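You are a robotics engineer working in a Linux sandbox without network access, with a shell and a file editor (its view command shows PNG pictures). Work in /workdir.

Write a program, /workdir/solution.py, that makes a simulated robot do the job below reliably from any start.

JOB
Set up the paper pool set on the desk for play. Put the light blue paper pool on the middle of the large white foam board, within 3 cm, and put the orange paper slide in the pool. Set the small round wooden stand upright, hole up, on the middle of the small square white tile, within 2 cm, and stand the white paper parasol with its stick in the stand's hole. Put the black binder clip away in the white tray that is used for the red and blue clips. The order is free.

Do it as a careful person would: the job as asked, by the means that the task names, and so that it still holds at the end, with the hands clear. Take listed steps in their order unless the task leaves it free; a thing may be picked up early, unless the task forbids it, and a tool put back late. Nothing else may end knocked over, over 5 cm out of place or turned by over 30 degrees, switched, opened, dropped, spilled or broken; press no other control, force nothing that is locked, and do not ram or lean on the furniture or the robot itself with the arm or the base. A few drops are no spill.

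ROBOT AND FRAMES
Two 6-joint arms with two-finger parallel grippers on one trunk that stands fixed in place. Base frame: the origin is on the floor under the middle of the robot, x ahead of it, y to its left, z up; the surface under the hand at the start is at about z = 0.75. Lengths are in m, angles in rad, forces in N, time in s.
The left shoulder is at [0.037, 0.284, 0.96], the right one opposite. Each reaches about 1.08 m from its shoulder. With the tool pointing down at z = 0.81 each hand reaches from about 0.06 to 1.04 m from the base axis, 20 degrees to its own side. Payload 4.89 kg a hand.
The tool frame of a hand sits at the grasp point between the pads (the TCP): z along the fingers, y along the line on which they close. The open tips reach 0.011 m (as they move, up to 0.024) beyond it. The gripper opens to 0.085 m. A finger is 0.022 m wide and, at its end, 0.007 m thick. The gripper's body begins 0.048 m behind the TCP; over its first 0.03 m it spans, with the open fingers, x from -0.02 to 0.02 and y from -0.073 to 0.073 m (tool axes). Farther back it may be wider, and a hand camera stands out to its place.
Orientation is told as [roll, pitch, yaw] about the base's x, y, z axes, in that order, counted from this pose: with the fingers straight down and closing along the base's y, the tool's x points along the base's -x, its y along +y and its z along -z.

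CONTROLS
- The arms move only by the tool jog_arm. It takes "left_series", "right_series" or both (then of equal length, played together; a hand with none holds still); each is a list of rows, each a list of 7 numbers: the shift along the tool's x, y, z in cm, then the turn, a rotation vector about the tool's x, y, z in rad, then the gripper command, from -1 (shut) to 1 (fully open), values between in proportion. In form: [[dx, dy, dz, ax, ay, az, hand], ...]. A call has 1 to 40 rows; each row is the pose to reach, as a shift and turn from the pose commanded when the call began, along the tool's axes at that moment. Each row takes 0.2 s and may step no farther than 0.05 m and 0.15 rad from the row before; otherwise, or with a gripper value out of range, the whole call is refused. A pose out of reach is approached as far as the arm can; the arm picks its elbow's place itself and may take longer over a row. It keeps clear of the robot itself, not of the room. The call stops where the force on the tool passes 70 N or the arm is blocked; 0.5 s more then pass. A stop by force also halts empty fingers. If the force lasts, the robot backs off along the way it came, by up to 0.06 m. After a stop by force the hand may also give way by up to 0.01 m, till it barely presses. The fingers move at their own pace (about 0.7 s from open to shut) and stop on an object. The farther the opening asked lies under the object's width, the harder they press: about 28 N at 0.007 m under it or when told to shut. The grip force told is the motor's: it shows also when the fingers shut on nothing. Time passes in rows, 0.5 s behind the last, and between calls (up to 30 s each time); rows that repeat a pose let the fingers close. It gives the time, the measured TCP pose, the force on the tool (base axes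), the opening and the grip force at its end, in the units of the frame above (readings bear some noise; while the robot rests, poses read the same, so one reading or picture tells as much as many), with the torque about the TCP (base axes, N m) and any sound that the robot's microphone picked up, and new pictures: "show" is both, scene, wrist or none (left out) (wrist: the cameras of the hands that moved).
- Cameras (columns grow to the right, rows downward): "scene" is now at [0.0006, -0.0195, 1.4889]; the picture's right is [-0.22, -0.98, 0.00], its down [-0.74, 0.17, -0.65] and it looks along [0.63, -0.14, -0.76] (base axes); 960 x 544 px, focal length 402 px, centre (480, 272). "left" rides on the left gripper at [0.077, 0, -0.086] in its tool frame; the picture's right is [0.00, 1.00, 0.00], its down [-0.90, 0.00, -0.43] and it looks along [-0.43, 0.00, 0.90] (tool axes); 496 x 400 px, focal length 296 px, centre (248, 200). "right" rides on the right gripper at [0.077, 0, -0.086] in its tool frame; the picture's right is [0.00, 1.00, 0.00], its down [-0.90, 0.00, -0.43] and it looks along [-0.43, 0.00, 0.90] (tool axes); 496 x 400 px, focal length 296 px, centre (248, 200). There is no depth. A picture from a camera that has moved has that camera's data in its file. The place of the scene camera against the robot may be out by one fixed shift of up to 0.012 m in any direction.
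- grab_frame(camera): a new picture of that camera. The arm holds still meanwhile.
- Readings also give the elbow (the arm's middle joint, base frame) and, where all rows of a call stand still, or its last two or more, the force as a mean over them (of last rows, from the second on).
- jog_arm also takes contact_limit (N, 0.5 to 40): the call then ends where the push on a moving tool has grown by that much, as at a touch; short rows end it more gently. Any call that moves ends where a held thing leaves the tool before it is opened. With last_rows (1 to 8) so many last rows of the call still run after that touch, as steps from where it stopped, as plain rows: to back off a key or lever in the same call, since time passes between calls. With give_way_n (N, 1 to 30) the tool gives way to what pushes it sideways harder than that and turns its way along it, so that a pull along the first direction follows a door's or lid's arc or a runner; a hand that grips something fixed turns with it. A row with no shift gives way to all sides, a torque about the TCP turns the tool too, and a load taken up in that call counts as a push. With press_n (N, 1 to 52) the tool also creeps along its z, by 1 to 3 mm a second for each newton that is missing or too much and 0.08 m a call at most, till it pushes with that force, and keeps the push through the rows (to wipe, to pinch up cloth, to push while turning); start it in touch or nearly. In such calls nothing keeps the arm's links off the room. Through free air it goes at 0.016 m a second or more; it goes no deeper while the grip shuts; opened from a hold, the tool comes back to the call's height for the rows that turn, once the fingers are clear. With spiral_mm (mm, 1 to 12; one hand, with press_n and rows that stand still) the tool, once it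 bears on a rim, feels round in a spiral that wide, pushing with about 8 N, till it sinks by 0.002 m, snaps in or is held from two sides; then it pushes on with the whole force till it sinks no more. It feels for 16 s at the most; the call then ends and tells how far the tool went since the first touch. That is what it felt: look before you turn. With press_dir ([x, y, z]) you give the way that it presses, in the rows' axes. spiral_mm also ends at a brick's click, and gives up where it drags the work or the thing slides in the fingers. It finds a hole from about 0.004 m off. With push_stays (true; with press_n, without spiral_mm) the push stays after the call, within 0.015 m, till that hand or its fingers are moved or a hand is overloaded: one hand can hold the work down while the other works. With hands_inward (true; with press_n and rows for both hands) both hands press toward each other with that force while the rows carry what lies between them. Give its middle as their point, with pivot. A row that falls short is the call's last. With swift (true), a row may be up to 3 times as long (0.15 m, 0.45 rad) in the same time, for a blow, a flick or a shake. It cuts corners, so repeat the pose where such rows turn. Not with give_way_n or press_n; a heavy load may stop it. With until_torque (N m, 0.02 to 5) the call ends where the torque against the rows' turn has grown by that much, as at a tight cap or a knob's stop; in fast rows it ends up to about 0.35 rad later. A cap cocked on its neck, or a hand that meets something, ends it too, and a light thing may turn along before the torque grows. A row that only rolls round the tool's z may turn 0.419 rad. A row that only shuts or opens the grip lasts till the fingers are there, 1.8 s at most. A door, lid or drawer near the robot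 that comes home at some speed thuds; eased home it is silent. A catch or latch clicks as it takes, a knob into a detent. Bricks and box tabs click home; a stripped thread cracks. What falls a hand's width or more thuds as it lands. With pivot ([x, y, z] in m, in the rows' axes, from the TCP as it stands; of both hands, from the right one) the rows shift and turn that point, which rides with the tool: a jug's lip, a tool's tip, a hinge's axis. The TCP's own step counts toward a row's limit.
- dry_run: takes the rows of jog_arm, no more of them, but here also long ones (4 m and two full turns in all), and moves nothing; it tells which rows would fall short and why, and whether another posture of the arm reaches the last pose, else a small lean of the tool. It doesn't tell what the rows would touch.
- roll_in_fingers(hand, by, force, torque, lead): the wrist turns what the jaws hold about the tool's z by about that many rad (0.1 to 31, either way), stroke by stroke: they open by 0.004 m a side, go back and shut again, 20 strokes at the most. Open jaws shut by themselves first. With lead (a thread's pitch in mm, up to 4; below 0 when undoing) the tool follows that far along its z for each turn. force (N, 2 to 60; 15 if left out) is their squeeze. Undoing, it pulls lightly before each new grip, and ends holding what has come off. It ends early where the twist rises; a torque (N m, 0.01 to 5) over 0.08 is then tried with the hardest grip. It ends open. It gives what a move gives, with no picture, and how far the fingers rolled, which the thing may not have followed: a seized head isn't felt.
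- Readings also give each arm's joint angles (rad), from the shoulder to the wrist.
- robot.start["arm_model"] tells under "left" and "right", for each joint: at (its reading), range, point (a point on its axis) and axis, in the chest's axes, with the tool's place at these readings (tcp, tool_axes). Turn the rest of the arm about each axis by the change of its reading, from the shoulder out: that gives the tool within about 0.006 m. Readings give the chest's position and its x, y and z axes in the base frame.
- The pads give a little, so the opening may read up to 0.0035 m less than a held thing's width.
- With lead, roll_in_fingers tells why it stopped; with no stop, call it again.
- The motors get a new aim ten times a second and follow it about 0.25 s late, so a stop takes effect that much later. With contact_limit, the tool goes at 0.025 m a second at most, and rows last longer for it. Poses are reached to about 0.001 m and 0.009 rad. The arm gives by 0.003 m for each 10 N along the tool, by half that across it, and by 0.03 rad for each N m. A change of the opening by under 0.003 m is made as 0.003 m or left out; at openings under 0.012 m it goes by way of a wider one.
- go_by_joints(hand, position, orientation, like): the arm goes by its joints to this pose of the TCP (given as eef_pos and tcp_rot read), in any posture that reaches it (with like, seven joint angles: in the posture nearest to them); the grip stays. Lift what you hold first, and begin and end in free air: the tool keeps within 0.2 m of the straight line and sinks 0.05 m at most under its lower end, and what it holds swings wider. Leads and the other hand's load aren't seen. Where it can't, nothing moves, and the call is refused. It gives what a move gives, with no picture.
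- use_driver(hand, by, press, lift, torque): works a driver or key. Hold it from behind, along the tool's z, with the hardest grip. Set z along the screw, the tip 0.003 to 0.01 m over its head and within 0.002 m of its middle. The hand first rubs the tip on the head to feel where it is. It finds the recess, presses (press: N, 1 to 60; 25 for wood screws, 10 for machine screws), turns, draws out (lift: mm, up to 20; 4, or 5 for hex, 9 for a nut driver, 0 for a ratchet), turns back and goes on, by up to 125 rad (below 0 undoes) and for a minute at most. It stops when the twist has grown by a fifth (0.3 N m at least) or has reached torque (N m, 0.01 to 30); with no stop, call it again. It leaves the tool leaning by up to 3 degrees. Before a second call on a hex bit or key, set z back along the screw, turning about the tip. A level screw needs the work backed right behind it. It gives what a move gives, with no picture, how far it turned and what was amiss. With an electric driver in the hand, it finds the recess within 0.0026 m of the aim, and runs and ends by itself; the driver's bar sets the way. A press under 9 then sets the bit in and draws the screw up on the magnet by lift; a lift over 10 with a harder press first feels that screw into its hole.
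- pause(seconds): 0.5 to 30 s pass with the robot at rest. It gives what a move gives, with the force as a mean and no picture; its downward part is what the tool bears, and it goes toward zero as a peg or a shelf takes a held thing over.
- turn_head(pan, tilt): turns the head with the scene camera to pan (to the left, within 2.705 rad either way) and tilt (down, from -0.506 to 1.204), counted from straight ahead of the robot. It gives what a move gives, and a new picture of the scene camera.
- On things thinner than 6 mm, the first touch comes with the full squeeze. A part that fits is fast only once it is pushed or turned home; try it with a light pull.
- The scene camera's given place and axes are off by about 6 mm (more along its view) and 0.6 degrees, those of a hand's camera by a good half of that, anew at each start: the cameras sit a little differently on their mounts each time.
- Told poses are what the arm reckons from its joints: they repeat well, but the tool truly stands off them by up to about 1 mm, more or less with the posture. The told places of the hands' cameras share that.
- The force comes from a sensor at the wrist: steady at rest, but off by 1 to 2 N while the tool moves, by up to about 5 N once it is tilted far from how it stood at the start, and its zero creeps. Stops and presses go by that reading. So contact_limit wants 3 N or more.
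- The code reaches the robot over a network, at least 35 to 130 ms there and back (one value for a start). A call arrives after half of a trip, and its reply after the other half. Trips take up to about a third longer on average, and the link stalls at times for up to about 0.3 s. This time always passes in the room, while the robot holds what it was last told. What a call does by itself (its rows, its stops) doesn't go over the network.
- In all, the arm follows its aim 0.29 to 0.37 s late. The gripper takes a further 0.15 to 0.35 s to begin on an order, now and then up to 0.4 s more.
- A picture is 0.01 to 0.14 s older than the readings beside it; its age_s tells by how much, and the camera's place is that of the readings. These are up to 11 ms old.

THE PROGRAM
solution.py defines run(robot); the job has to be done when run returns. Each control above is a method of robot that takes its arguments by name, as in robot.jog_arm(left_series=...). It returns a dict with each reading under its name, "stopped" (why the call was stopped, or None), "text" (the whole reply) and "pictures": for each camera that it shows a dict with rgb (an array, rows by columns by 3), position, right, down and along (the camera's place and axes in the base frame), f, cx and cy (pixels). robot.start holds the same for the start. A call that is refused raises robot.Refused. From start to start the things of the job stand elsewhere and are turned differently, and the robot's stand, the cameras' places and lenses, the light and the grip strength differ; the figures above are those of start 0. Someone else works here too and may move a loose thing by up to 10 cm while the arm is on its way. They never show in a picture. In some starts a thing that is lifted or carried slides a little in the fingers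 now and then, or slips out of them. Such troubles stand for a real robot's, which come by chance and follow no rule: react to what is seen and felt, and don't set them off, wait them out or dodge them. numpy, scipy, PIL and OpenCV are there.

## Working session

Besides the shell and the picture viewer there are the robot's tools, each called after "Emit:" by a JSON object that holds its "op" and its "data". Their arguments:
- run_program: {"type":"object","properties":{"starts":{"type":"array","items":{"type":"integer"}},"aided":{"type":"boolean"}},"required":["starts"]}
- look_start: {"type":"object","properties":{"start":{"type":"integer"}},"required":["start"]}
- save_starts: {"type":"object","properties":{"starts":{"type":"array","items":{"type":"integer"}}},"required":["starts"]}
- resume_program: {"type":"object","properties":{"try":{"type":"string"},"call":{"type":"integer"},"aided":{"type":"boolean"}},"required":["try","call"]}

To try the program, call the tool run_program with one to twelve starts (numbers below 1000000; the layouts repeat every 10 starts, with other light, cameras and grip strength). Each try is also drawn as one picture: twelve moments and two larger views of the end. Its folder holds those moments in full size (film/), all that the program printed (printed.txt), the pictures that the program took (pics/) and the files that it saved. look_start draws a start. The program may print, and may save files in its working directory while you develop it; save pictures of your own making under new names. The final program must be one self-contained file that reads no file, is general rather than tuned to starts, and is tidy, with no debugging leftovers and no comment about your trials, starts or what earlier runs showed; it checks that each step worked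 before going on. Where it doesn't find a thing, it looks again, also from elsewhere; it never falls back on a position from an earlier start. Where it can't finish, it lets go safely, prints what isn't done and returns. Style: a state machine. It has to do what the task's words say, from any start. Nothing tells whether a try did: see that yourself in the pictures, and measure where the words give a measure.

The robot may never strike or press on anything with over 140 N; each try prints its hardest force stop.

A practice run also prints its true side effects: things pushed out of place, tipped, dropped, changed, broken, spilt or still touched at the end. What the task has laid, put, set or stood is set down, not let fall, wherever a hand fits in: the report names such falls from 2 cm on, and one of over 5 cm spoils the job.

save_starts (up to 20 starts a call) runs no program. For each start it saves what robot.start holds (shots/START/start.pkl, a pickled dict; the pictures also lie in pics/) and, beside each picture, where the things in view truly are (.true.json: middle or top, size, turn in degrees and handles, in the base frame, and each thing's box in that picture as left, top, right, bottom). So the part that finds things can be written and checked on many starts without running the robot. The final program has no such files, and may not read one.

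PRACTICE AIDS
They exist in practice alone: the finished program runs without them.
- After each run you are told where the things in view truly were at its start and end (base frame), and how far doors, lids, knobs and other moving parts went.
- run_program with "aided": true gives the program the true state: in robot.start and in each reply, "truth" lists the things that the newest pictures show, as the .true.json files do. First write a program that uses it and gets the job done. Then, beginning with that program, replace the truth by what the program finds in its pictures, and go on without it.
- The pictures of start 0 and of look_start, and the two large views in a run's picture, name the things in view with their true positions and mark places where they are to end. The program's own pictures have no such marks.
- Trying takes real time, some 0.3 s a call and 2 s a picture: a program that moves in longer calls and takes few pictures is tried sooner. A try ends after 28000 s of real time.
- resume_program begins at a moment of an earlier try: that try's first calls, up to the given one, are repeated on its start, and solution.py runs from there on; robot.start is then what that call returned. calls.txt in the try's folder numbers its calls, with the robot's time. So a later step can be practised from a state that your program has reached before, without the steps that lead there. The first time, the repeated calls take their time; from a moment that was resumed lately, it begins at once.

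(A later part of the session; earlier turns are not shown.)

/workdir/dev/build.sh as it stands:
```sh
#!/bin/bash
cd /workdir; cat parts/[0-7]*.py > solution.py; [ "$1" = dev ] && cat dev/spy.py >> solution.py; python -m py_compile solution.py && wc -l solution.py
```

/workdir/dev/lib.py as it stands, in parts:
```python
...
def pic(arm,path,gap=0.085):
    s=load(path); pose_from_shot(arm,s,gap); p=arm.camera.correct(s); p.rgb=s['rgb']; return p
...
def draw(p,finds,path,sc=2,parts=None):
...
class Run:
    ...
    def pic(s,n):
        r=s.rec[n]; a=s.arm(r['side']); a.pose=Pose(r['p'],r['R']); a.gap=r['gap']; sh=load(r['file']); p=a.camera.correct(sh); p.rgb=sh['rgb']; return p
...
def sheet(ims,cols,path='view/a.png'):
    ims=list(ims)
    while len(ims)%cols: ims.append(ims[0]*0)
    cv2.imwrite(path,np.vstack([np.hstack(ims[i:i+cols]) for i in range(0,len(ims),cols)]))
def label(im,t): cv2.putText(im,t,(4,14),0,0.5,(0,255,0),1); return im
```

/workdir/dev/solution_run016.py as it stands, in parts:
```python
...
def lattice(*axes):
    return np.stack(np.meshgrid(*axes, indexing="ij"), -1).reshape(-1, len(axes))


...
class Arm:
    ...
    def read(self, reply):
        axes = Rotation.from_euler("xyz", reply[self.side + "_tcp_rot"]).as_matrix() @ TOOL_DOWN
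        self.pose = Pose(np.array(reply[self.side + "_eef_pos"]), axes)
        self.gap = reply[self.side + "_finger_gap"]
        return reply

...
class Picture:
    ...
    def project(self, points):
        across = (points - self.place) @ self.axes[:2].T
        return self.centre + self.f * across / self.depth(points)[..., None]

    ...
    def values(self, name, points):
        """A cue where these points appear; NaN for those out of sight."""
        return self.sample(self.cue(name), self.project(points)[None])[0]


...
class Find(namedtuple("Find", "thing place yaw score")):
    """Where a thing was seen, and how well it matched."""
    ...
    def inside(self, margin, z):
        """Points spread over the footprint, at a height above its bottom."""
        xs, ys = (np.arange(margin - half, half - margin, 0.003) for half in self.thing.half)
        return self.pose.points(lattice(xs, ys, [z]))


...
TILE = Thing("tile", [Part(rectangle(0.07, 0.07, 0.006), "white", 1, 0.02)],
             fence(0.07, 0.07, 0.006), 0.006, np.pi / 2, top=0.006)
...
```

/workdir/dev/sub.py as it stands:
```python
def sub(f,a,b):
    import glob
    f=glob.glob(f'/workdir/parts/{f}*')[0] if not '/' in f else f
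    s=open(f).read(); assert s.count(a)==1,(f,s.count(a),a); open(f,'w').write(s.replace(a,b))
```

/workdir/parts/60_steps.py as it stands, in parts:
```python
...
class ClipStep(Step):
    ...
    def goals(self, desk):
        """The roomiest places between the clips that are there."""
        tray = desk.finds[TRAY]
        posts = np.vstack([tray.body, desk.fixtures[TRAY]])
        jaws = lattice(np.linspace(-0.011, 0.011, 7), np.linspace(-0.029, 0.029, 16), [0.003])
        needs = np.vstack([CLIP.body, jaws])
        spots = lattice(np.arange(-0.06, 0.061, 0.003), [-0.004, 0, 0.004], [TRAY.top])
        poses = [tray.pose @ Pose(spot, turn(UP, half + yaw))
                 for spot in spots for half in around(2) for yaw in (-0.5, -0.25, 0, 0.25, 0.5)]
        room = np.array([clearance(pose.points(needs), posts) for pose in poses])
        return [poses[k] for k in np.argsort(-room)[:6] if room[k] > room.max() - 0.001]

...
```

```bash
cd /workdir && cat > /tmp/v.py <<'EOF'
exec(open('dev/lib.py').read())
R=Run('018_start1007'); ims=[]
ns=sorted(R.rec); print(ns)
for n in (26,38,60,[k for k in ns if k>86][0]):
    p=R.pic(n); r=R.rec[n]
    t=Find(TILE,*r['finds']['tile'])
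    im=draw(p,[t],None,1.5)
    pts=t.inside(0.008,TILE.top); v=p.values('white',pts)
    for q,x in zip((p.project(pts)+.5)*1.5,v):
        if x<0.3: cv2.circle(im,tuple(int(a) for a in q),1,(0,0,255),-1)
    print(n,len(v),np.isnan(v).sum(),(v<0.3).sum())
    ims.append(label(im,str(n)))
sheet(ims,2)
EOF
python /tmp/v.py
```

```text
[3, 5, 8, 10, 13, 24, 26, 28, 30, 32, 34, 36, 38, 43, 45, 47, 49, 51, 53, 55, 60, 68, 70, 72, 74, 76, 78, 80, 82, 84, 86, 91, 97]
26 324 0 0
38 324 324 0
60 324 168 136
91 324 159 119
```

View /workdir/view/a.png

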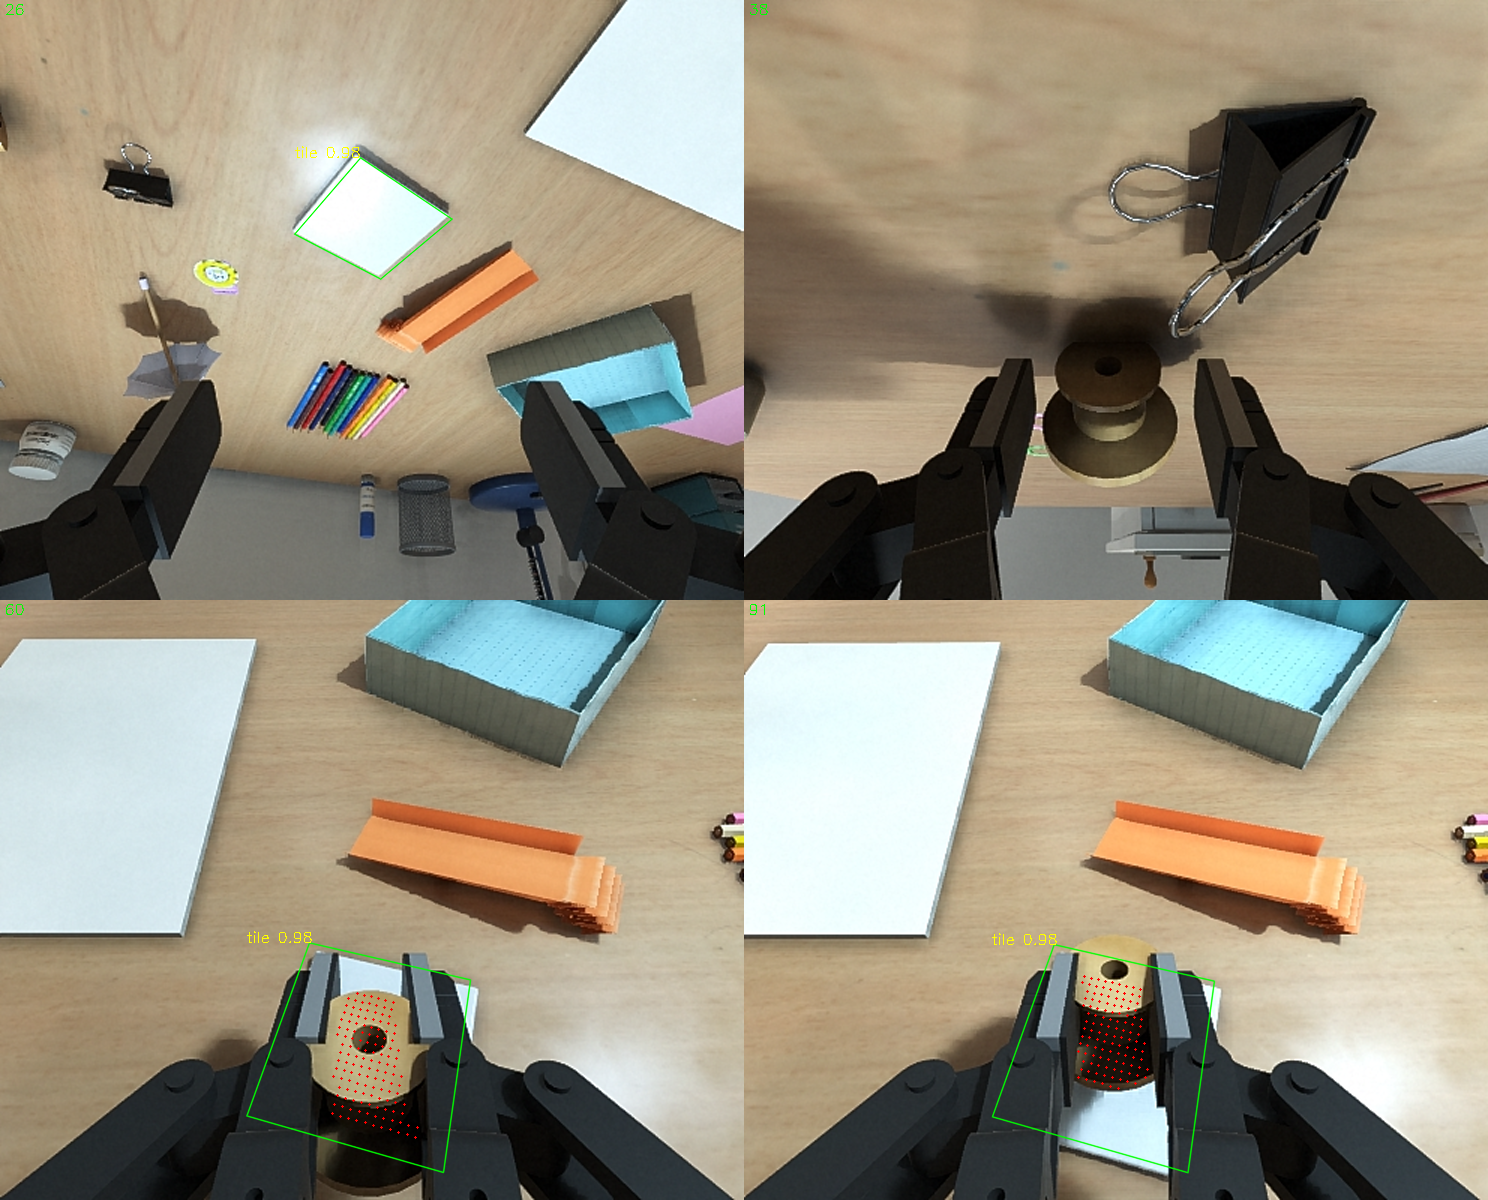

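```bash
cd /workdir && python - <<'EOF'
exec(open('dev/sub.py').read())
sub('60','''        jaws = lattice(np.linspace(-0.011, 0.011, 7), np.linspace(-0.029, 0.029, 16), [0.003])
''','''        span = self.opening / 2 + 0.007
        jaws = lattice(np.linspace(-0.011, 0.011, 7), np.linspace(-span, span, 16), [0.003])
''')
EOF
dev/build.sh && diff dev/solution_run016.py solution.py; grep -nE "open\(|pickle|truth|_log|import " solution.py; timeout 400 python dev/mock.py 3 0 2>&1 | tail -8
```

```text
1371 solution.py
842c842,844
<         needs = np.vstack([CLIP.body, fence(0.022, self.opening + 0.014, 0.003)])
---
>         span = self.opening / 2 + 0.007
>         jaws = lattice(np.linspace(-0.011, 0.011, 7), np.linspace(-span, span, 16), [0.003])
>         needs = np.vstack([CLIP.body, jaws])
9:from collections import Counter, namedtuple
10:from enum import Enum, auto
12:import cv2
13:import numpy as np
14:from scipy.spatial.distance import cdist
15:from scipy.spatial.transform import Rotation
3 all done
0 still holding
```

Emit:
{"op": "run_program", "data": {"starts": [7230,7341,7452,7563,7674,7785,7896,7917,8028,8139]}}

```text
start 7230: the program ran to its end; ended at 366 s after 183 calls; force stops 0; side effects: none; picture: runs/019_start7230/film.png
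truly, at the start (base frame, m): binder clip middle [0.661, 0.042, 0.758], turned 125.0 degrees; clip tray middle [0.477, -0.334, 0.761], turned -154.0 degrees; paper pool middle [0.817, 0.244, 0.767], turned 122.0 degrees; foam base board top [0.53, 0.15, 0.755], turned -90.0 degrees; paper slide middle [0.756, 0.063, 0.761], its own corners [[0.7, 0.108, 0.758], [0.685, 0.073, 0.758], [0.794, 0.032, 0.75], [0.805, 0.057, 0.75]], 75% lying open; wooden parasol stand middle [0.711, -0.094, 0.763], turned 110.0 degrees; drip tile middle [0.759, -0.267, 0.753], turned -70.0 degrees; paper parasol middle [0.862, -0.126, 0.774], turned -75.0 degrees; parasol stand hole top [0.711, -0.094, 0.754], turned 110.0 degrees; red binder clip upper wire middle [0.521, -0.314, 0.77], turned to -0.0 degrees (shut 0.0, open 160.0); red binder clip jaw middle [0.528, -0.308, 0.762], turned to -0.0 degrees (shut 0.0, open 38.0); binder clip middle [0.526, -0.309, 0.762], turned -140.0 degrees; blue binder clip upper wire middle [0.449, -0.347, 0.77], turned to -0.0 degrees (shut 0.0, open 160.0); red binder clip lower wire middle [0.517, -0.317, 0.755], turned to -0.0 degrees (shut 0.0, open 160.0); blue binder clip jaw middle [0.457, -0.346, 0.762], turned to -0.0 degrees (shut 0.0, open 38.0); binder clip middle [0.455, -0.346, 0.762], turned -175.0 degrees
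truly, at the end (base frame, m): binder clip middle [0.489, -0.326, 0.762], turned -154.0 degrees; clip tray middle [0.477, -0.334, 0.761], turned -154.0 degrees; paper pool middle [0.535, 0.151, 0.772], turned 90.0 degrees; foam base board top [0.53, 0.15, 0.755], turned -90.0 degrees; paper slide middle [0.552, 0.145, 0.767], its own corners [[0.573, 0.213, 0.764], [0.535, 0.214, 0.764], [0.537, 0.098, 0.756], [0.565, 0.097, 0.756]], 72% lying open; wooden parasol stand middle [0.76, -0.265, 0.769], turned 111.0 degrees; drip tile middle [0.759, -0.267, 0.753], turned -70.0 degrees; paper parasol middle [0.76, -0.257, 0.817], turned -37.0 degrees; parasol stand hole top [0.76, -0.265, 0.76], turned 111.0 degrees; blue binder clip jaw middle [0.457, -0.346, 0.762], turned to -0.0 degrees (shut 0.0, open 38.0); binder clip middle [0.455, -0.346, 0.762], turned -175.0 degrees; black binder clip jaw middle [0.491, -0.325, 0.762], turned to -0.0 degrees (shut 0.0, open 38.0); craft paper sheet middle [0.765, 0.655, 0.75], its own corners [[0.658, 0.725, 0.751], [0.663, 0.577, 0.75], [0.873, 0.585, 0.75], [0.867, 0.732, 0.75]], 100% lying open; binder clip middle [0.526, -0.309, 0.762], turned -140.0 degrees; red binder clip jaw middle [0.528, -0.308, 0.762], turned to -0.0 degrees (shut 0.0, open 38.0); paper swim ring middle [0.68, -0.385, 0.75], its own corners [[0.669, -0.374, 0.75], [0.669, -0.396, 0.75], [0.691, -0.396, 0.75], [0.691, -0.375, 0.75]], 100% lying open
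truly, parts that move: red binder clip upper wire turns from 0 (shut) to 160 (open) degrees: -0 at the start, -0 to -0 on the way, -0 at the end; red binder clip jaw turns from 0 (shut) to 38 (open) degrees: -0 at the start, -0 to -0 on the way, -0 at the end; blue binder clip upper wire turns from 0 (shut) to 160 (open) degrees: -0 at the start, -0 to -0 on the way, -0 at the end; red binder clip lower wire turns from 0 (shut) to 160 (open) degrees: -0 at the start, -0 to -0 on the way, -0 at the end; blue binder clip jaw turns from 0 (shut) to 38 (open) degrees: -0 at the start, -0 to -0 on the way, -0 at the end; hot glue rod slides from 0 (shut) to 45 (open) mm: 0 at the start, 0 to 0 on the way, 0 at the end; black binder clip jaw turns from 0 (shut) to 38 (open) degrees: -0 at the start, -0 to -0 on the way, -0 at the end; black binder clip upper wire turns from 0 (shut) to 160 (open) degrees: -0 at the start, -0 to -0 on the way, -0 at the end
CARRY: the left arm did not arrive: stopped in row 8 (left hand): the held thing left the tool; the commanded pose is now the measured one
PICK: the stand is no longer where it was seen
done: put the pool on the middle of the board
done: put the slide in the pool
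done: put the black clip in the tray
done: set the stand upright on the middle of the tile
done: stand the parasol in the stand's hole

start 7341: the program ran to its end; ended at 351 s after 164 calls; force stops 0; side effects: none; picture: runs/019_start7341/film.png
truly, at the start (base frame, m): binder clip middle [0.751, 0.109, 0.758], turned -130.0 degrees; clip tray middle [0.417, -0.365, 0.761], turned 91.0 degrees; paper pool middle [0.911, 0.143, 0.767], turned -6.0 degrees; foam base board top [0.53, 0.05, 0.755], turned -90.0 degrees; paper slide middle [0.756, -0.037, 0.761], its own corners [[0.7, 0.008, 0.758], [0.685, -0.027, 0.758], [0.794, -0.068, 0.75], [0.805, -0.043, 0.75]], 75% lying open; wooden parasol stand middle [0.73, -0.306, 0.763], turned -106.0 degrees; drip tile middle [0.666, -0.174, 0.753], turned 39.0 degrees; paper parasol middle [0.862, -0.226, 0.774], turned -75.0 degrees; parasol stand hole top [0.73, -0.306, 0.754], turned -106.0 degrees; red binder clip jaw middle [0.42, -0.422, 0.762], turned to -0.0 degrees (shut 0.0, open 38.0); paper swim ring middle [0.685, -0.415, 0.75], its own corners [[0.674, -0.404, 0.75], [0.674, -0.426, 0.75], [0.696, -0.426, 0.75], [0.696, -0.404, 0.75]], 100% lying open; binder clip middle [0.419, -0.42, 0.762], turned 105.0 degrees; blue binder clip jaw middle [0.414, -0.342, 0.762], turned to -0.0 degrees (shut 0.0, open 38.0); binder clip middle [0.415, -0.34, 0.762], turned 70.0 degrees; paper swim ring middle [0.68, -0.485, 0.75], its own corners [[0.669, -0.474, 0.75], [0.669, -0.496, 0.75], [0.691, -0.496, 0.75], [0.691, -0.475, 0.75]], 100% lying open; black binder clip upper wire middle [0.747, 0.104, 0.766], turned to -0.0 degrees (shut 0.0, open 160.0)
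truly, at the end (base frame, m): binder clip middle [0.418, -0.381, 0.762], turned 106.0 degrees; clip tray middle [0.417, -0.365, 0.761], turned 91.0 degrees; paper pool middle [0.53, 0.05, 0.772], turned -90.0 degrees; foam base board top [0.53, 0.05, 0.755], turned -90.0 degrees; paper slide middle [0.514, 0.047, 0.767], its own corners [[0.531, 0.117, 0.764], [0.493, 0.116, 0.764], [0.502, 0.0, 0.756], [0.53, 0.001, 0.756]], 72% lying open; wooden parasol stand middle [0.666, -0.174, 0.769], turned -108.0 degrees; drip tile middle [0.666, -0.174, 0.753], turned 39.0 degrees; paper parasol middle [0.664, -0.167, 0.817], turned -26.0 degrees; parasol stand hole top [0.666, -0.174, 0.76], turned -108.0 degrees; red binder clip jaw middle [0.42, -0.422, 0.762], turned to -0.0 degrees (shut 0.0, open 38.0); red binder clip upper wire middle [0.417, -0.414, 0.77], turned to -0.0 degrees (shut 0.0, open 160.0); binder clip middle [0.419, -0.42, 0.762], turned 105.0 degrees; red binder clip lower wire middle [0.416, -0.409, 0.755], turned to -0.0 degrees (shut 0.0, open 160.0); black binder clip jaw middle [0.419, -0.383, 0.762], turned to -0.0 degrees (shut 0.0, open 38.0); black binder clip upper wire middle [0.417, -0.375, 0.771], turned to -0.0 degrees (shut 0.0, open 160.0); paper swim ring middle [0.68, -0.485, 0.75], its own corners [[0.669, -0.474, 0.75], [0.669, -0.496, 0.75], [0.691, -0.496, 0.75], [0.691, -0.475, 0.75]], 100% lying open
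truly, parts that move: red binder clip jaw turns from 0 (shut) to 38 (open) degrees: -0 at the start, -0 to -0 on the way, -0 at the end; blue binder clip jaw turns from 0 (shut) to 38 (open) degrees: -0 at the start, -0 to -0 on the way, -0 at the end; black binder clip upper wire turns from 0 (shut) to 160 (open) degrees: -0 at the start, -0 to -0 on the way, -0 at the end; blue binder clip upper wire turns from 0 (shut) to 160 (open) degrees: -0 at the start, -0 to -0 on the way, -0 at the end; blue binder clip lower wire turns from 0 (shut) to 160 (open) degrees: -0 at the start, -0 to -0 on the way, -0 at the end; black binder clip jaw turns from 0 (shut) to 38 (open) degrees: -0 at the start, -0 to -0 on the way, -0 at the end; black binder clip lower wire turns from 0 (shut) to 160 (open) degrees: -0 at the start, -0 to -0 on the way, -0 at the end; desk lamp switch turns from -12 (shut) to 12 (open) degrees: 12 at the start, 12 to 12 on the way, 12 at the end
PICK: the stand is no longer where it was seen
done: put the pool on the middle of the board
done: put the slide in the pool
done: put the black clip in the tray
done: set the stand upright on the middle of the tile
done: stand the parasol in the stand's hole

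start 7452: the program ran to its end; ended at 336 s after 151 calls; force stops 0; side effects: none; picture: runs/019_start7452/film.png
truly, at the start (base frame, m): binder clip middle [0.681, 0.189, 0.758], turned -104.0 degrees; clip tray middle [0.539, -0.328, 0.761], turned -3.0 degrees; paper pool middle [0.91, 0.256, 0.767], turned 33.0 degrees; foam base board top [0.53, 0.15, 0.755], turned -90.0 degrees; paper slide middle [0.756, 0.063, 0.761], its own corners [[0.7, 0.108, 0.758], [0.685, 0.073, 0.758], [0.794, 0.032, 0.75], [0.805, 0.057, 0.75]], 75% lying open; wooden parasol stand middle [0.733, -0.017, 0.763], turned -70.0 degrees; drip tile middle [0.438, -0.103, 0.753], turned -35.0 degrees; paper parasol middle [0.862, -0.126, 0.774], turned -75.0 degrees; parasol stand hole top [0.733, -0.017, 0.754], turned -70.0 degrees; craft paper sheet middle [0.762, 0.485, 0.75], its own corners [[0.661, 0.564, 0.75], [0.653, 0.416, 0.75], [0.863, 0.405, 0.75], [0.871, 0.553, 0.75]], 100% lying open; black binder clip upper wire middle [0.679, 0.183, 0.766], turned to -0.0 degrees (shut 0.0, open 160.0); black binder clip jaw middle [0.682, 0.191, 0.758], turned to -0.0 degrees (shut 0.0, open 38.0); blue binder clip upper wire middle [0.57, -0.331, 0.77], turned to -0.0 degrees (shut 0.0, open 160.0); blue binder clip jaw middle [0.562, -0.327, 0.762], turned to -0.0 degrees (shut 0.0, open 38.0); red binder clip upper wire middle [0.49, -0.325, 0.77], turned to -0.0 degrees (shut 0.0, open 160.0); black binder clip lower wire middle [0.678, 0.177, 0.751], turned to -0.0 degrees (shut 0.0, open 160.0)
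truly, at the end (base frame, m): binder clip middle [0.526, -0.333, 0.762], turned -1.0 degrees; clip tray middle [0.543, -0.334, 0.761], turned -1.0 degrees; paper pool middle [0.535, 0.152, 0.772], turned 90.0 degrees; foam base board top [0.53, 0.15, 0.755], turned -90.0 degrees; paper slide middle [0.517, 0.145, 0.767], its own corners [[0.535, 0.214, 0.764], [0.497, 0.214, 0.764], [0.504, 0.098, 0.756], [0.532, 0.098, 0.756]], 72% lying open; wooden parasol stand middle [0.436, -0.101, 0.769], turned -65.0 degrees; drip tile middle [0.438, -0.103, 0.753], turned -35.0 degrees; paper parasol middle [0.434, -0.108, 0.817], turned -17.0 degrees; parasol stand hole top [0.436, -0.101, 0.76], turned -65.0 degrees; red binder clip upper wire middle [0.494, -0.333, 0.77], turned to -0.0 degrees (shut 0.0, open 160.0); red binder clip jaw middle [0.486, -0.335, 0.762], turned to -0.0 degrees (shut 0.0, open 38.0); black binder clip upper wire middle [0.533, -0.333, 0.77], turned to -0.0 degrees (shut 0.0, open 160.0); binder clip middle [0.488, -0.335, 0.762], turned 13.0 degrees; black binder clip jaw middle [0.524, -0.333, 0.762], turned to -0.0 degrees (shut 0.0, open 38.0); red binder clip lower wire middle [0.499, -0.332, 0.755], turned to -0.0 degrees (shut 0.0, open 160.0); craft paper sheet middle [0.765, 0.655, 0.75], its own corners [[0.658, 0.725, 0.751], [0.663, 0.577, 0.75], [0.873, 0.585, 0.75], [0.867, 0.732, 0.75]], 100% lying open
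truly, parts that move: black binder clip upper wire turns from 0 (shut) to 160 (open) degrees: -0 at the start, -0 to -0 on the way, -0 at the end; black binder clip jaw turns from 0 (shut) to 38 (open) degrees: -0 at the start, -0 to -0 on the way, -0 at the end; blue binder clip upper wire turns from 0 (shut) to 160 (open) degrees: -0 at the start, -0 to -0 on the way, -0 at the end; blue binder clip jaw turns from 0 (shut) to 38 (open) degrees: -0 at the start, -0 to -0 on the way, -0 at the end; red binder clip upper wire turns from 0 (shut) to 160 (open) degrees: -0 at the start, -0 to -0 on the way, -0 at the end; black binder clip lower wire turns from 0 (shut) to 160 (open) degrees: -0 at the start, -0 to 0.1 on the way, -0 at the end; blue binder clip lower wire turns from 0 (shut) to 160 (open) degrees: -0 at the start, -0 to -0 on the way, -0 at the end; red binder clip jaw turns from 0 (shut) to 38 (open) degrees: -0 at the start, -0 to -0 on the way, -0 at the end
done: put the pool on the middle of the board
done: put the slide in the pool
done: put the black clip in the tray
done: set the stand upright on the middle of the tile
done: stand the parasol in the stand's hole

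start 7563: the program ran to its end; ended at 305 s after 150 calls; force stops 0; side effects: none; picture: runs/019_start7563/film.png
truly, at the start (base frame, m): clip tray middle [0.492, -0.45, 0.761], turned 82.0 degrees; paper pool middle [0.92, 0.213, 0.767], turned 168.0 degrees; foam base board top [0.53, 0.1, 0.755], turned -90.0 degrees; paper slide middle [0.756, 0.013, 0.761], its own corners [[0.7, 0.058, 0.758], [0.685, 0.023, 0.758], [0.794, -0.018, 0.75], [0.805, 0.007, 0.75]], 75% lying open; wooden parasol stand middle [0.722, -0.273, 0.763], turned 113.0 degrees; drip tile middle [0.676, -0.1, 0.753], turned 104.0 degrees; paper parasol middle [0.862, -0.176, 0.774], turned -75.0 degrees; parasol stand hole top [0.722, -0.273, 0.754], turned 113.0 degrees; paper swim ring middle [0.685, -0.365, 0.75], its own corners [[0.674, -0.354, 0.75], [0.674, -0.376, 0.75], [0.696, -0.376, 0.75], [0.696, -0.354, 0.75]], 100% lying open; paper swim ring middle [0.68, -0.435, 0.75], its own corners [[0.669, -0.424, 0.75], [0.669, -0.446, 0.75], [0.691, -0.446, 0.75], [0.691, -0.425, 0.75]], 100% lying open; blue binder clip jaw middle [0.493, -0.427, 0.762], turned to -0.0 degrees (shut 0.0, open 38.0); binder clip middle [0.494, -0.425, 0.762], turned 61.0 degrees; foam base board middle [0.53, 0.1, 0.752], turned -90.0 degrees; black binder clip upper wire middle [0.678, 0.118, 0.766], turned to -0.0 degrees (shut 0.0, open 160.0); red binder clip jaw middle [0.485, -0.507, 0.762], turned to -0.0 degrees (shut 0.0, open 38.0); black binder clip jaw middle [0.67, 0.12, 0.758], turned to -0.0 degrees (shut 0.0, open 38.0)
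truly, at the end (base frame, m): binder clip middle [0.488, -0.459, 0.762], turned 96.0 degrees; clip tray middle [0.492, -0.45, 0.761], turned 82.0 degrees; paper pool middle [0.534, 0.102, 0.772], turned 90.0 degrees; foam base board top [0.53, 0.1, 0.755], turned -90.0 degrees; paper slide middle [0.516, 0.096, 0.767], its own corners [[0.533, 0.166, 0.764], [0.495, 0.165, 0.764], [0.503, 0.049, 0.756], [0.531, 0.05, 0.756]], 72% lying open; wooden parasol stand middle [0.674, -0.102, 0.769], turned 108.0 degrees; drip tile middle [0.676, -0.1, 0.753], turned 104.0 degrees; paper parasol middle [0.675, -0.109, 0.817], turned -27.0 degrees; parasol stand hole top [0.674, -0.102, 0.76], turned 108.0 degrees; red binder clip upper wire middle [0.484, -0.498, 0.77], turned to -0.0 degrees (shut 0.0, open 160.0); red binder clip jaw middle [0.485, -0.507, 0.762], turned to -0.0 degrees (shut 0.0, open 38.0); binder clip middle [0.485, -0.505, 0.762], turned 96.0 degrees; red binder clip lower wire middle [0.484, -0.493, 0.755], turned to -0.0 degrees (shut 0.0, open 160.0); black binder clip upper wire middle [0.488, -0.453, 0.77], turned to -0.0 degrees (shut 0.0, open 160.0); black binder clip jaw middle [0.489, -0.461, 0.762], turned to -0.0 degrees (shut 0.0, open 38.0); black binder clip lower wire middle [0.487, -0.447, 0.755], turned to -0.0 degrees (shut 0.0, open 160.0)
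truly, parts that move: blue binder clip jaw turns from 0 (shut) to 38 (open) degrees: -0 at the start, -0 to -0 on the way, -0 at the end; black binder clip upper wire turns from 0 (shut) to 160 (open) degrees: -0 at the start, -0 to -0 on the way, -0 at the end; red binder clip jaw turns from 0 (shut) to 38 (open) degrees: -0 at the start, -0 to -0 on the way, -0 at the end; black binder clip jaw turns from 0 (shut) to 38 (open) degrees: -0 at the start, -0 to -0 on the way, -0 at the end; blue binder clip upper wire turns from 0 (shut) to 160 (open) degrees: -0 at the start, -0 to -0 on the way, -0 at the end; blue binder clip lower wire turns from 0 (shut) to 160 (open) degrees: -0 at the start, -0 to -0 on the way, -0 at the end; red binder clip upper wire turns from 0 (shut) to 160 (open) degrees: -0 at the start, -0 to -0 on the way, -0 at the end; red binder clip lower wire turns from 0 (shut) to 160 (open) degrees: -0 at the start, -0 to -0 on the way, -0 at the end
done: put the pool on the middle of the board
done: put the slide in the pool
done: put the black clip in the tray
done: set the stand upright on the middle of the tile
done: stand the parasol in the stand's hole

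start 7674: the program ran to its end; ended at 313 s after 149 calls; force stops 0; side effects: none; picture: runs/019_start7674/film.png
truly, at the start (base frame, m): binder clip middle [0.879, 0.051, 0.758], turned -147.0 degrees; clip tray middle [0.538, -0.283, 0.761], turned -22.0 degrees; paper pool middle [0.802, 0.209, 0.767], turned -23.0 degrees; foam base board top [0.58, 0.1, 0.755], turned -90.0 degrees; paper slide middle [0.806, 0.013, 0.761], its own corners [[0.75, 0.058, 0.758], [0.735, 0.023, 0.758], [0.844, -0.018, 0.75], [0.855, 0.007, 0.75]], 75% lying open; wooden parasol stand middle [0.734, -0.057, 0.763], turned 96.0 degrees; drip tile middle [0.495, -0.089, 0.753], turned -86.0 degrees; paper parasol middle [0.912, -0.176, 0.774], turned -75.0 degrees; parasol stand hole top [0.734, -0.057, 0.754], turned 96.0 degrees; red binder clip upper wire middle [0.493, -0.265, 0.77], turned to -0.0 degrees (shut 0.0, open 160.0); red binder clip jaw middle [0.485, -0.263, 0.762], turned to -0.0 degrees (shut 0.0, open 38.0); blue binder clip upper wire middle [0.567, -0.295, 0.77], turned to -0.0 degrees (shut 0.0, open 160.0); binder clip middle [0.487, -0.264, 0.762], turned -8.0 degrees; blue binder clip jaw middle [0.56, -0.289, 0.762], turned to -0.0 degrees (shut 0.0, open 38.0); red binder clip lower wire middle [0.498, -0.265, 0.755], turned to -0.0 degrees (shut 0.0, open 160.0); foam base board middle [0.58, 0.1, 0.752], turned -90.0 degrees
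truly, at the end (base frame, m): binder clip middle [0.52, -0.274, 0.762], turned -21.0 degrees; clip tray middle [0.538, -0.283, 0.761], turned -22.0 degrees; paper pool middle [0.578, 0.098, 0.772], turned -91.0 degrees; foam base board top [0.581, 0.1, 0.755], turned -90.0 degrees; paper slide middle [0.596, 0.094, 0.767], its own corners [[0.617, 0.162, 0.764], [0.579, 0.164, 0.764], [0.58, 0.047, 0.756], [0.608, 0.046, 0.756]], 74% lying open; wooden parasol stand middle [0.494, -0.088, 0.769], turned 96.0 degrees; drip tile middle [0.495, -0.089, 0.753], turned -86.0 degrees; paper parasol middle [0.497, -0.082, 0.817], turned -26.0 degrees; parasol stand hole top [0.494, -0.088, 0.76], turned 96.0 degrees; paper swim ring middle [0.73, -0.435, 0.75], its own corners [[0.719, -0.424, 0.75], [0.719, -0.446, 0.75], [0.741, -0.446, 0.75], [0.741, -0.424, 0.75]], 100% lying open; blue binder clip upper wire middle [0.567, -0.295, 0.77], turned to -0.0 degrees (shut 0.0, open 160.0); black binder clip upper wire middle [0.526, -0.276, 0.771], turned to -0.0 degrees (shut 0.0, open 160.0); blue binder clip jaw middle [0.56, -0.289, 0.762], turned to -0.0 degrees (shut 0.0, open 38.0); binder clip middle [0.562, -0.291, 0.762], turned -43.0 degrees; black binder clip jaw middle [0.518, -0.273, 0.762], turned to -0.0 degrees (shut 0.0, open 38.0); red binder clip upper wire middle [0.493, -0.265, 0.77], turned to -0.0 degrees (shut 0.0, open 160.0)
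truly, parts that move: red binder clip upper wire turns from 0 (shut) to 160 (open) degrees: -0 at the start, -0 to -0 on the way, -0 at the end; red binder clip jaw turns from 0 (shut) to 38 (open) degrees: -0 at the start, -0 to -0 on the way, -0 at the end; blue binder clip upper wire turns from 0 (shut) to 160 (open) degrees: -0 at the start, -0 to -0 on the way, -0 at the end; blue binder clip jaw turns from 0 (shut) to 38 (open) degrees: -0 at the start, -0 to -0 on the way, -0 at the end; red binder clip lower wire turns from 0 (shut) to 160 (open) degrees: -0 at the start, -0 to -0 on the way, -0 at the end; blue binder clip lower wire turns from 0 (shut) to 160 (open) degrees: -0 at the start, -0 to -0 on the way, -0 at the end; black binder clip upper wire turns from 0 (shut) to 160 (open) degrees: -0 at the start, -0 to -0 on the way, -0 at the end; black binder clip jaw turns from 0 (shut) to 38 (open) degrees: -0 at the start, -0 to -0 on the way, -0 at the end
done: put the pool on the middle of the board
done: put the slide in the pool
done: put the black clip in the tray
done: set the stand upright on the middle of the tile
done: stand the parasol in the stand's hole

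start 7785: the program ran to its end; ended at 339 s after 170 calls; force stops 0; side effects: none; picture: runs/019_start7785/film.png
truly, at the start (base frame, m): binder clip middle [0.739, -0.117, 0.758], turned 40.0 degrees; clip tray middle [0.563, -0.227, 0.761], turned 88.0 degrees; paper pool middle [0.896, 0.136, 0.767], turned 82.0 degrees; foam base board top [0.58, 0.05, 0.755], turned -90.0 degrees; paper slide middle [0.806, -0.037, 0.761], its own corners [[0.75, 0.008, 0.758], [0.735, -0.027, 0.758], [0.844, -0.068, 0.75], [0.855, -0.043, 0.75]], 75% lying open; wooden parasol stand middle [0.79, -0.343, 0.763], turned -127.0 degrees; drip tile middle [0.773, -0.195, 0.753], turned 99.0 degrees; paper parasol middle [0.912, -0.226, 0.774], turned -75.0 degrees; parasol stand hole top [0.79, -0.343, 0.754], turned -127.0 degrees; red binder clip upper wire middle [0.56, -0.276, 0.77], turned to -0.0 degrees (shut 0.0, open 160.0); red binder clip jaw middle [0.562, -0.284, 0.762], turned to -0.0 degrees (shut 0.0, open 38.0); binder clip middle [0.562, -0.282, 0.762], turned 102.0 degrees; paper swim ring middle [0.735, -0.415, 0.75], its own corners [[0.724, -0.404, 0.75], [0.724, -0.426, 0.75], [0.746, -0.426, 0.75], [0.746, -0.404, 0.75]], 100% lying open; red binder clip lower wire middle [0.559, -0.27, 0.755], turned to -0.0 degrees (shut 0.0, open 160.0); paper swim ring middle [0.73, -0.485, 0.75], its own corners [[0.719, -0.474, 0.75], [0.719, -0.496, 0.75], [0.741, -0.496, 0.75], [0.741, -0.474, 0.75]], 100% lying open; foam base board middle [0.58, 0.05, 0.752], turned -90.0 degrees
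truly, at the end (base frame, m): binder clip middle [0.559, -0.235, 0.762], turned 88.0 degrees; clip tray middle [0.563, -0.227, 0.761], turned 88.0 degrees; paper pool middle [0.585, 0.052, 0.772], turned 91.0 degrees; foam base board top [0.58, 0.05, 0.755], turned -90.0 degrees; paper slide middle [0.566, 0.045, 0.767], its own corners [[0.583, 0.115, 0.764], [0.544, 0.113, 0.764], [0.554, -0.002, 0.756], [0.582, -0.002, 0.756]], 71% lying open; wooden parasol stand middle [0.767, -0.196, 0.769], turned -127.0 degrees; drip tile middle [0.773, -0.195, 0.753], turned 99.0 degrees; paper parasol middle [0.765, -0.189, 0.817], turned -27.0 degrees; parasol stand hole top [0.767, -0.196, 0.76], turned -127.0 degrees; paper swim ring middle [0.73, -0.485, 0.75], its own corners [[0.719, -0.474, 0.75], [0.719, -0.496, 0.75], [0.741, -0.496, 0.75], [0.741, -0.474, 0.75]], 100% lying open; paper swim ring middle [0.735, -0.415, 0.75], its own corners [[0.724, -0.404, 0.75], [0.724, -0.426, 0.75], [0.746, -0.426, 0.75], [0.746, -0.404, 0.75]], 100% lying open; red binder clip jaw middle [0.562, -0.284, 0.762], turned to -0.0 degrees (shut 0.0, open 38.0); red binder clip upper wire middle [0.561, -0.276, 0.77], turned to -0.0 degrees (shut 0.0, open 160.0); binder clip middle [0.562, -0.282, 0.762], turned 102.0 degrees; craft paper sheet middle [0.815, 0.555, 0.75], its own corners [[0.708, 0.625, 0.751], [0.713, 0.477, 0.75], [0.923, 0.485, 0.75], [0.917, 0.633, 0.75]], 100% lying open
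truly, parts that move: red binder clip upper wire turns from 0 (shut) to 160 (open) degrees: -0 at the start, -0 to -0 on the way, -0 at the end; red binder clip jaw turns from 0 (shut) to 38 (open) degrees: -0 at the start, -0 to -0 on the way, -0 at the end; red binder clip lower wire turns from 0 (shut) to 160 (open) degrees: -0 at the start, -0 to -0 on the way, -0 at the end; blue binder clip upper wire turns from 0 (shut) to 160 (open) degrees: -0 at the start, -0 to -0 on the way, -0 at the end; blue binder clip jaw turns from 0 (shut) to 38 (open) degrees: -0 at the start, -0 to -0 on the way, -0 at the end; blue binder clip lower wire turns from 0 (shut) to 160 (open) degrees: -0 at the start, -0 to -0 on the way, -0 at the end; black binder clip upper wire turns from 0 (shut) to 160 (open) degrees: -0 at the start, -0 to -0 on the way, -0 at the end; black binder clip jaw turns from 0 (shut) to 38 (open) degrees: -0 at the start, -0 to -0 on the way, -0 at the end
CARRY: the left arm did not arrive: stopped in row 13 (left hand): the held thing left the tool; the commanded pose is now the measured one
done: put the pool on the middle of the board
done: put the slide in the pool
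done: put the black clip in the tray
done: set the stand upright on the middle of the tile
done: stand the parasol in the stand's hole

start 7896: the program ran to its end; ended at 290 s after 146 calls; force stops 0; side effects: none; picture: runs/019_start7896/film.png
truly, at the start (base frame, m): binder clip middle [0.739, -0.17, 0.758], turned -176.0 degrees; clip tray middle [0.497, -0.348, 0.761], turned 174.0 degrees; paper pool middle [0.914, 0.212, 0.767], turned -43.0 degrees; foam base board top [0.53, 0.1, 0.755], turned -90.0 degrees; paper slide middle [0.756, 0.013, 0.761], its own corners [[0.7, 0.058, 0.758], [0.685, 0.023, 0.758], [0.794, -0.018, 0.75], [0.805, 0.007, 0.75]], 75% lying open; wooden parasol stand middle [0.74, -0.068, 0.763], turned 160.0 degrees; drip tile middle [0.671, -0.282, 0.753], turned 105.0 degrees; paper parasol middle [0.862, -0.176, 0.774], turned -75.0 degrees; parasol stand hole top [0.74, -0.068, 0.754], turned 160.0 degrees; foam base board middle [0.53, 0.1, 0.752], turned -90.0 degrees; paper swim ring middle [0.68, -0.435, 0.75], its own corners [[0.669, -0.424, 0.75], [0.669, -0.446, 0.75], [0.691, -0.446, 0.75], [0.691, -0.424, 0.75]], 100% lying open; red binder clip upper wire middle [0.545, -0.354, 0.77], turned to -0.0 degrees (shut 0.0, open 160.0); paper swim ring middle [0.685, -0.365, 0.75], its own corners [[0.674, -0.354, 0.75], [0.674, -0.376, 0.75], [0.696, -0.376, 0.75], [0.696, -0.354, 0.75]], 100% lying open; red binder clip jaw middle [0.554, -0.353, 0.762], turned to -0.0 degrees (shut 0.0, open 38.0); binder clip middle [0.552, -0.353, 0.762], turned -172.0 degrees; hot glue rod middle [0.897, -0.552, 0.868], slid to 0.0 (shut 0.0, open 0.045)
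truly, at the end (base frame, m): binder clip middle [0.51, -0.348, 0.762], turned -172.0 degrees; clip tray middle [0.497, -0.348, 0.761], turned 174.0 degrees; paper pool middle [0.529, 0.098, 0.772], turned -92.0 degrees; foam base board top [0.531, 0.1, 0.755], turned -90.0 degrees; paper slide middle [0.51, 0.094, 0.767], its own corners [[0.53, 0.163, 0.764], [0.491, 0.163, 0.764], [0.496, 0.047, 0.756], [0.524, 0.047, 0.756]], 76% lying open; wooden parasol stand middle [0.672, -0.28, 0.769], turned 166.0 degrees; drip tile middle [0.671, -0.282, 0.753], turned 105.0 degrees; paper parasol middle [0.667, -0.274, 0.816], turned -47.0 degrees; parasol stand hole top [0.672, -0.28, 0.76], turned 166.0 degrees; black binder clip upper wire middle [0.504, -0.349, 0.77], turned to -0.0 degrees (shut 0.0, open 160.0); blue binder clip upper wire middle [0.466, -0.344, 0.77], turned to -0.0 degrees (shut 0.0, open 160.0); blue binder clip jaw middle [0.474, -0.348, 0.762], turned to -0.0 degrees (shut 0.0, open 38.0); red binder clip upper wire middle [0.545, -0.354, 0.77], turned to -0.0 degrees (shut 0.0, open 160.0); binder clip middle [0.472, -0.347, 0.762], turned 153.0 degrees; black binder clip jaw middle [0.512, -0.348, 0.762], turned to -0.0 degrees (shut 0.0, open 38.0); blue binder clip lower wire middle [0.461, -0.341, 0.755], turned to -0.0 degrees (shut 0.0, open 160.0)
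truly, parts that move: red binder clip upper wire turns from 0 (shut) to 160 (open) degrees: -0 at the start, -0 to -0 on the way, -0 at the end; red binder clip jaw turns from 0 (shut) to 38 (open) degrees: -0 at the start, -0 to -0 on the way, -0 at the end; hot glue rod slides from 0 (shut) to 45 (open) mm: 0 at the start, 0 to 0 on the way, 0 at the end; red binder clip lower wire turns from 0 (shut) to 160 (open) degrees: -0 at the start, -0 to -0 on the way, -0 at the end; blue binder clip jaw turns from 0 (shut) to 38 (open) degrees: -0 at the start, -0 to -0 on the way, -0 at the end; blue binder clip upper wire turns from 0 (shut) to 160 (open) degrees: -0 at the start, -0 to -0 on the way, -0 at the end; blue binder clip lower wire turns from 0 (shut) to 160 (open) degrees: -0 at the start, -0 to -0 on the way, -0 at the end; black binder clip upper wire turns from 0 (shut) to 160 (open) degrees: -0 at the start, -0 to -0 on the way, -0 at the end
done: put the pool on the middle of the board
done: put the slide in the pool
done: put the black clip in the tray
done: set the stand upright on the middle of the tile
done: stand the parasol in the stand's hole

start 7917: the program ran to its end; ended at 329 s after 159 calls; force stops 0; side effects: none; picture: runs/019_start7917/film.png
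truly, at the start (base frame, m): binder clip middle [0.781, -0.252, 0.758], turned -170.0 degrees; clip tray middle [0.558, -0.388, 0.761], turned 51.0 degrees; paper pool middle [0.846, 0.147, 0.767], turned -125.0 degrees; foam base board top [0.58, 0.05, 0.755], turned -90.0 degrees; paper slide middle [0.806, -0.037, 0.761], its own corners [[0.75, 0.008, 0.758], [0.735, -0.027, 0.758], [0.844, -0.068, 0.75], [0.855, -0.043, 0.75]], 75% lying open; wooden parasol stand middle [0.754, -0.333, 0.763], turned -161.0 degrees; drip tile middle [0.751, -0.121, 0.753], turned 166.0 degrees; paper parasol middle [0.912, -0.226, 0.774], turned -75.0 degrees; parasol stand hole top [0.754, -0.333, 0.754], turned -161.0 degrees; blue binder clip upper wire middle [0.578, -0.365, 0.77], turned to -0.0 degrees (shut 0.0, open 160.0); foam base board middle [0.58, 0.05, 0.752], turned -90.0 degrees; blue binder clip jaw middle [0.571, -0.369, 0.762], turned to -0.0 degrees (shut 0.0, open 38.0); binder clip middle [0.573, -0.368, 0.762], turned 30.0 degrees; red binder clip upper wire middle [0.527, -0.425, 0.77], turned to -0.0 degrees (shut 0.0, open 160.0); red binder clip jaw middle [0.523, -0.433, 0.762], turned to -0.0 degrees (shut 0.0, open 38.0); binder clip middle [0.524, -0.431, 0.762], turned 65.0 degrees
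truly, at the end (base frame, m): binder clip middle [0.547, -0.4, 0.762], turned 65.0 degrees; clip tray middle [0.558, -0.388, 0.761], turned 51.0 degrees; paper pool middle [0.578, 0.049, 0.772], turned -91.0 degrees; foam base board top [0.581, 0.05, 0.755], turned -90.0 degrees; paper slide middle [0.562, 0.045, 0.767], its own corners [[0.58, 0.114, 0.764], [0.542, 0.114, 0.764], [0.548, -0.002, 0.756], [0.576, -0.002, 0.756]], 73% lying open; wooden parasol stand middle [0.748, -0.122, 0.769], turned -160.0 degrees; drip tile middle [0.751, -0.121, 0.753], turned 166.0 degrees; paper parasol middle [0.747, -0.114, 0.817], turned -25.0 degrees; parasol stand hole top [0.748, -0.122, 0.76], turned -160.0 degrees; red binder clip jaw middle [0.523, -0.433, 0.762], turned to -0.0 degrees (shut 0.0, open 38.0); red binder clip upper wire middle [0.527, -0.425, 0.77], turned to -0.0 degrees (shut 0.0, open 160.0); binder clip middle [0.524, -0.431, 0.762], turned 65.0 degrees; black binder clip jaw middle [0.546, -0.402, 0.762], turned to -0.0 degrees (shut 0.0, open 38.0); black binder clip upper wire middle [0.55, -0.394, 0.77], turned to -0.0 degrees (shut 0.0, open 160.0); blue binder clip jaw middle [0.571, -0.369, 0.762], turned to -0.0 degrees (shut 0.0, open 38.0); blue binder clip upper wire middle [0.578, -0.364, 0.77], turned to -0.0 degrees (shut 0.0, open 160.0)
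truly, parts that move: blue binder clip upper wire turns from 0 (shut) to 160 (open) degrees: -0 at the start, -0 to -0 on the way, -0 at the end; blue binder clip jaw turns from 0 (shut) to 38 (open) degrees: -0 at the start, -0 to -0 on the way, -0 at the end; red binder clip upper wire turns from 0 (shut) to 160 (open) degrees: -0 at the start, -0 to -0 on the way, -0 at the end; red binder clip jaw turns from 0 (shut) to 38 (open) degrees: -0 at the start, -0 to -0 on the way, -0 at the end; red binder clip lower wire turns from 0 (shut) to 160 (open) degrees: -0 at the start, -0 to -0 on the way, -0 at the end; blue binder clip lower wire turns from 0 (shut) to 160 (open) degrees: -0 at the start, -0 to -0 on the way, -0 at the end; black binder clip upper wire turns from 0 (shut) to 160 (open) degrees: -0 at the start, -0 to -0 on the way, -0 at the end; black binder clip jaw turns from 0 (shut) to 38 (open) degrees: -0 at the start, -0 to -0 on the way, -0 at the end
PICK: the pool is no longer where it was seen
done: put the pool on the middle of the board
done: put the slide in the pool
done: put the black clip in the tray
done: set the stand upright on the middle of the tile
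done: stand the parasol in the stand's hole

start 8028: the program ran to its end; ended at 388 s after 175 calls; force stops 0; side effects: none; picture: runs/019_start8028/film.png
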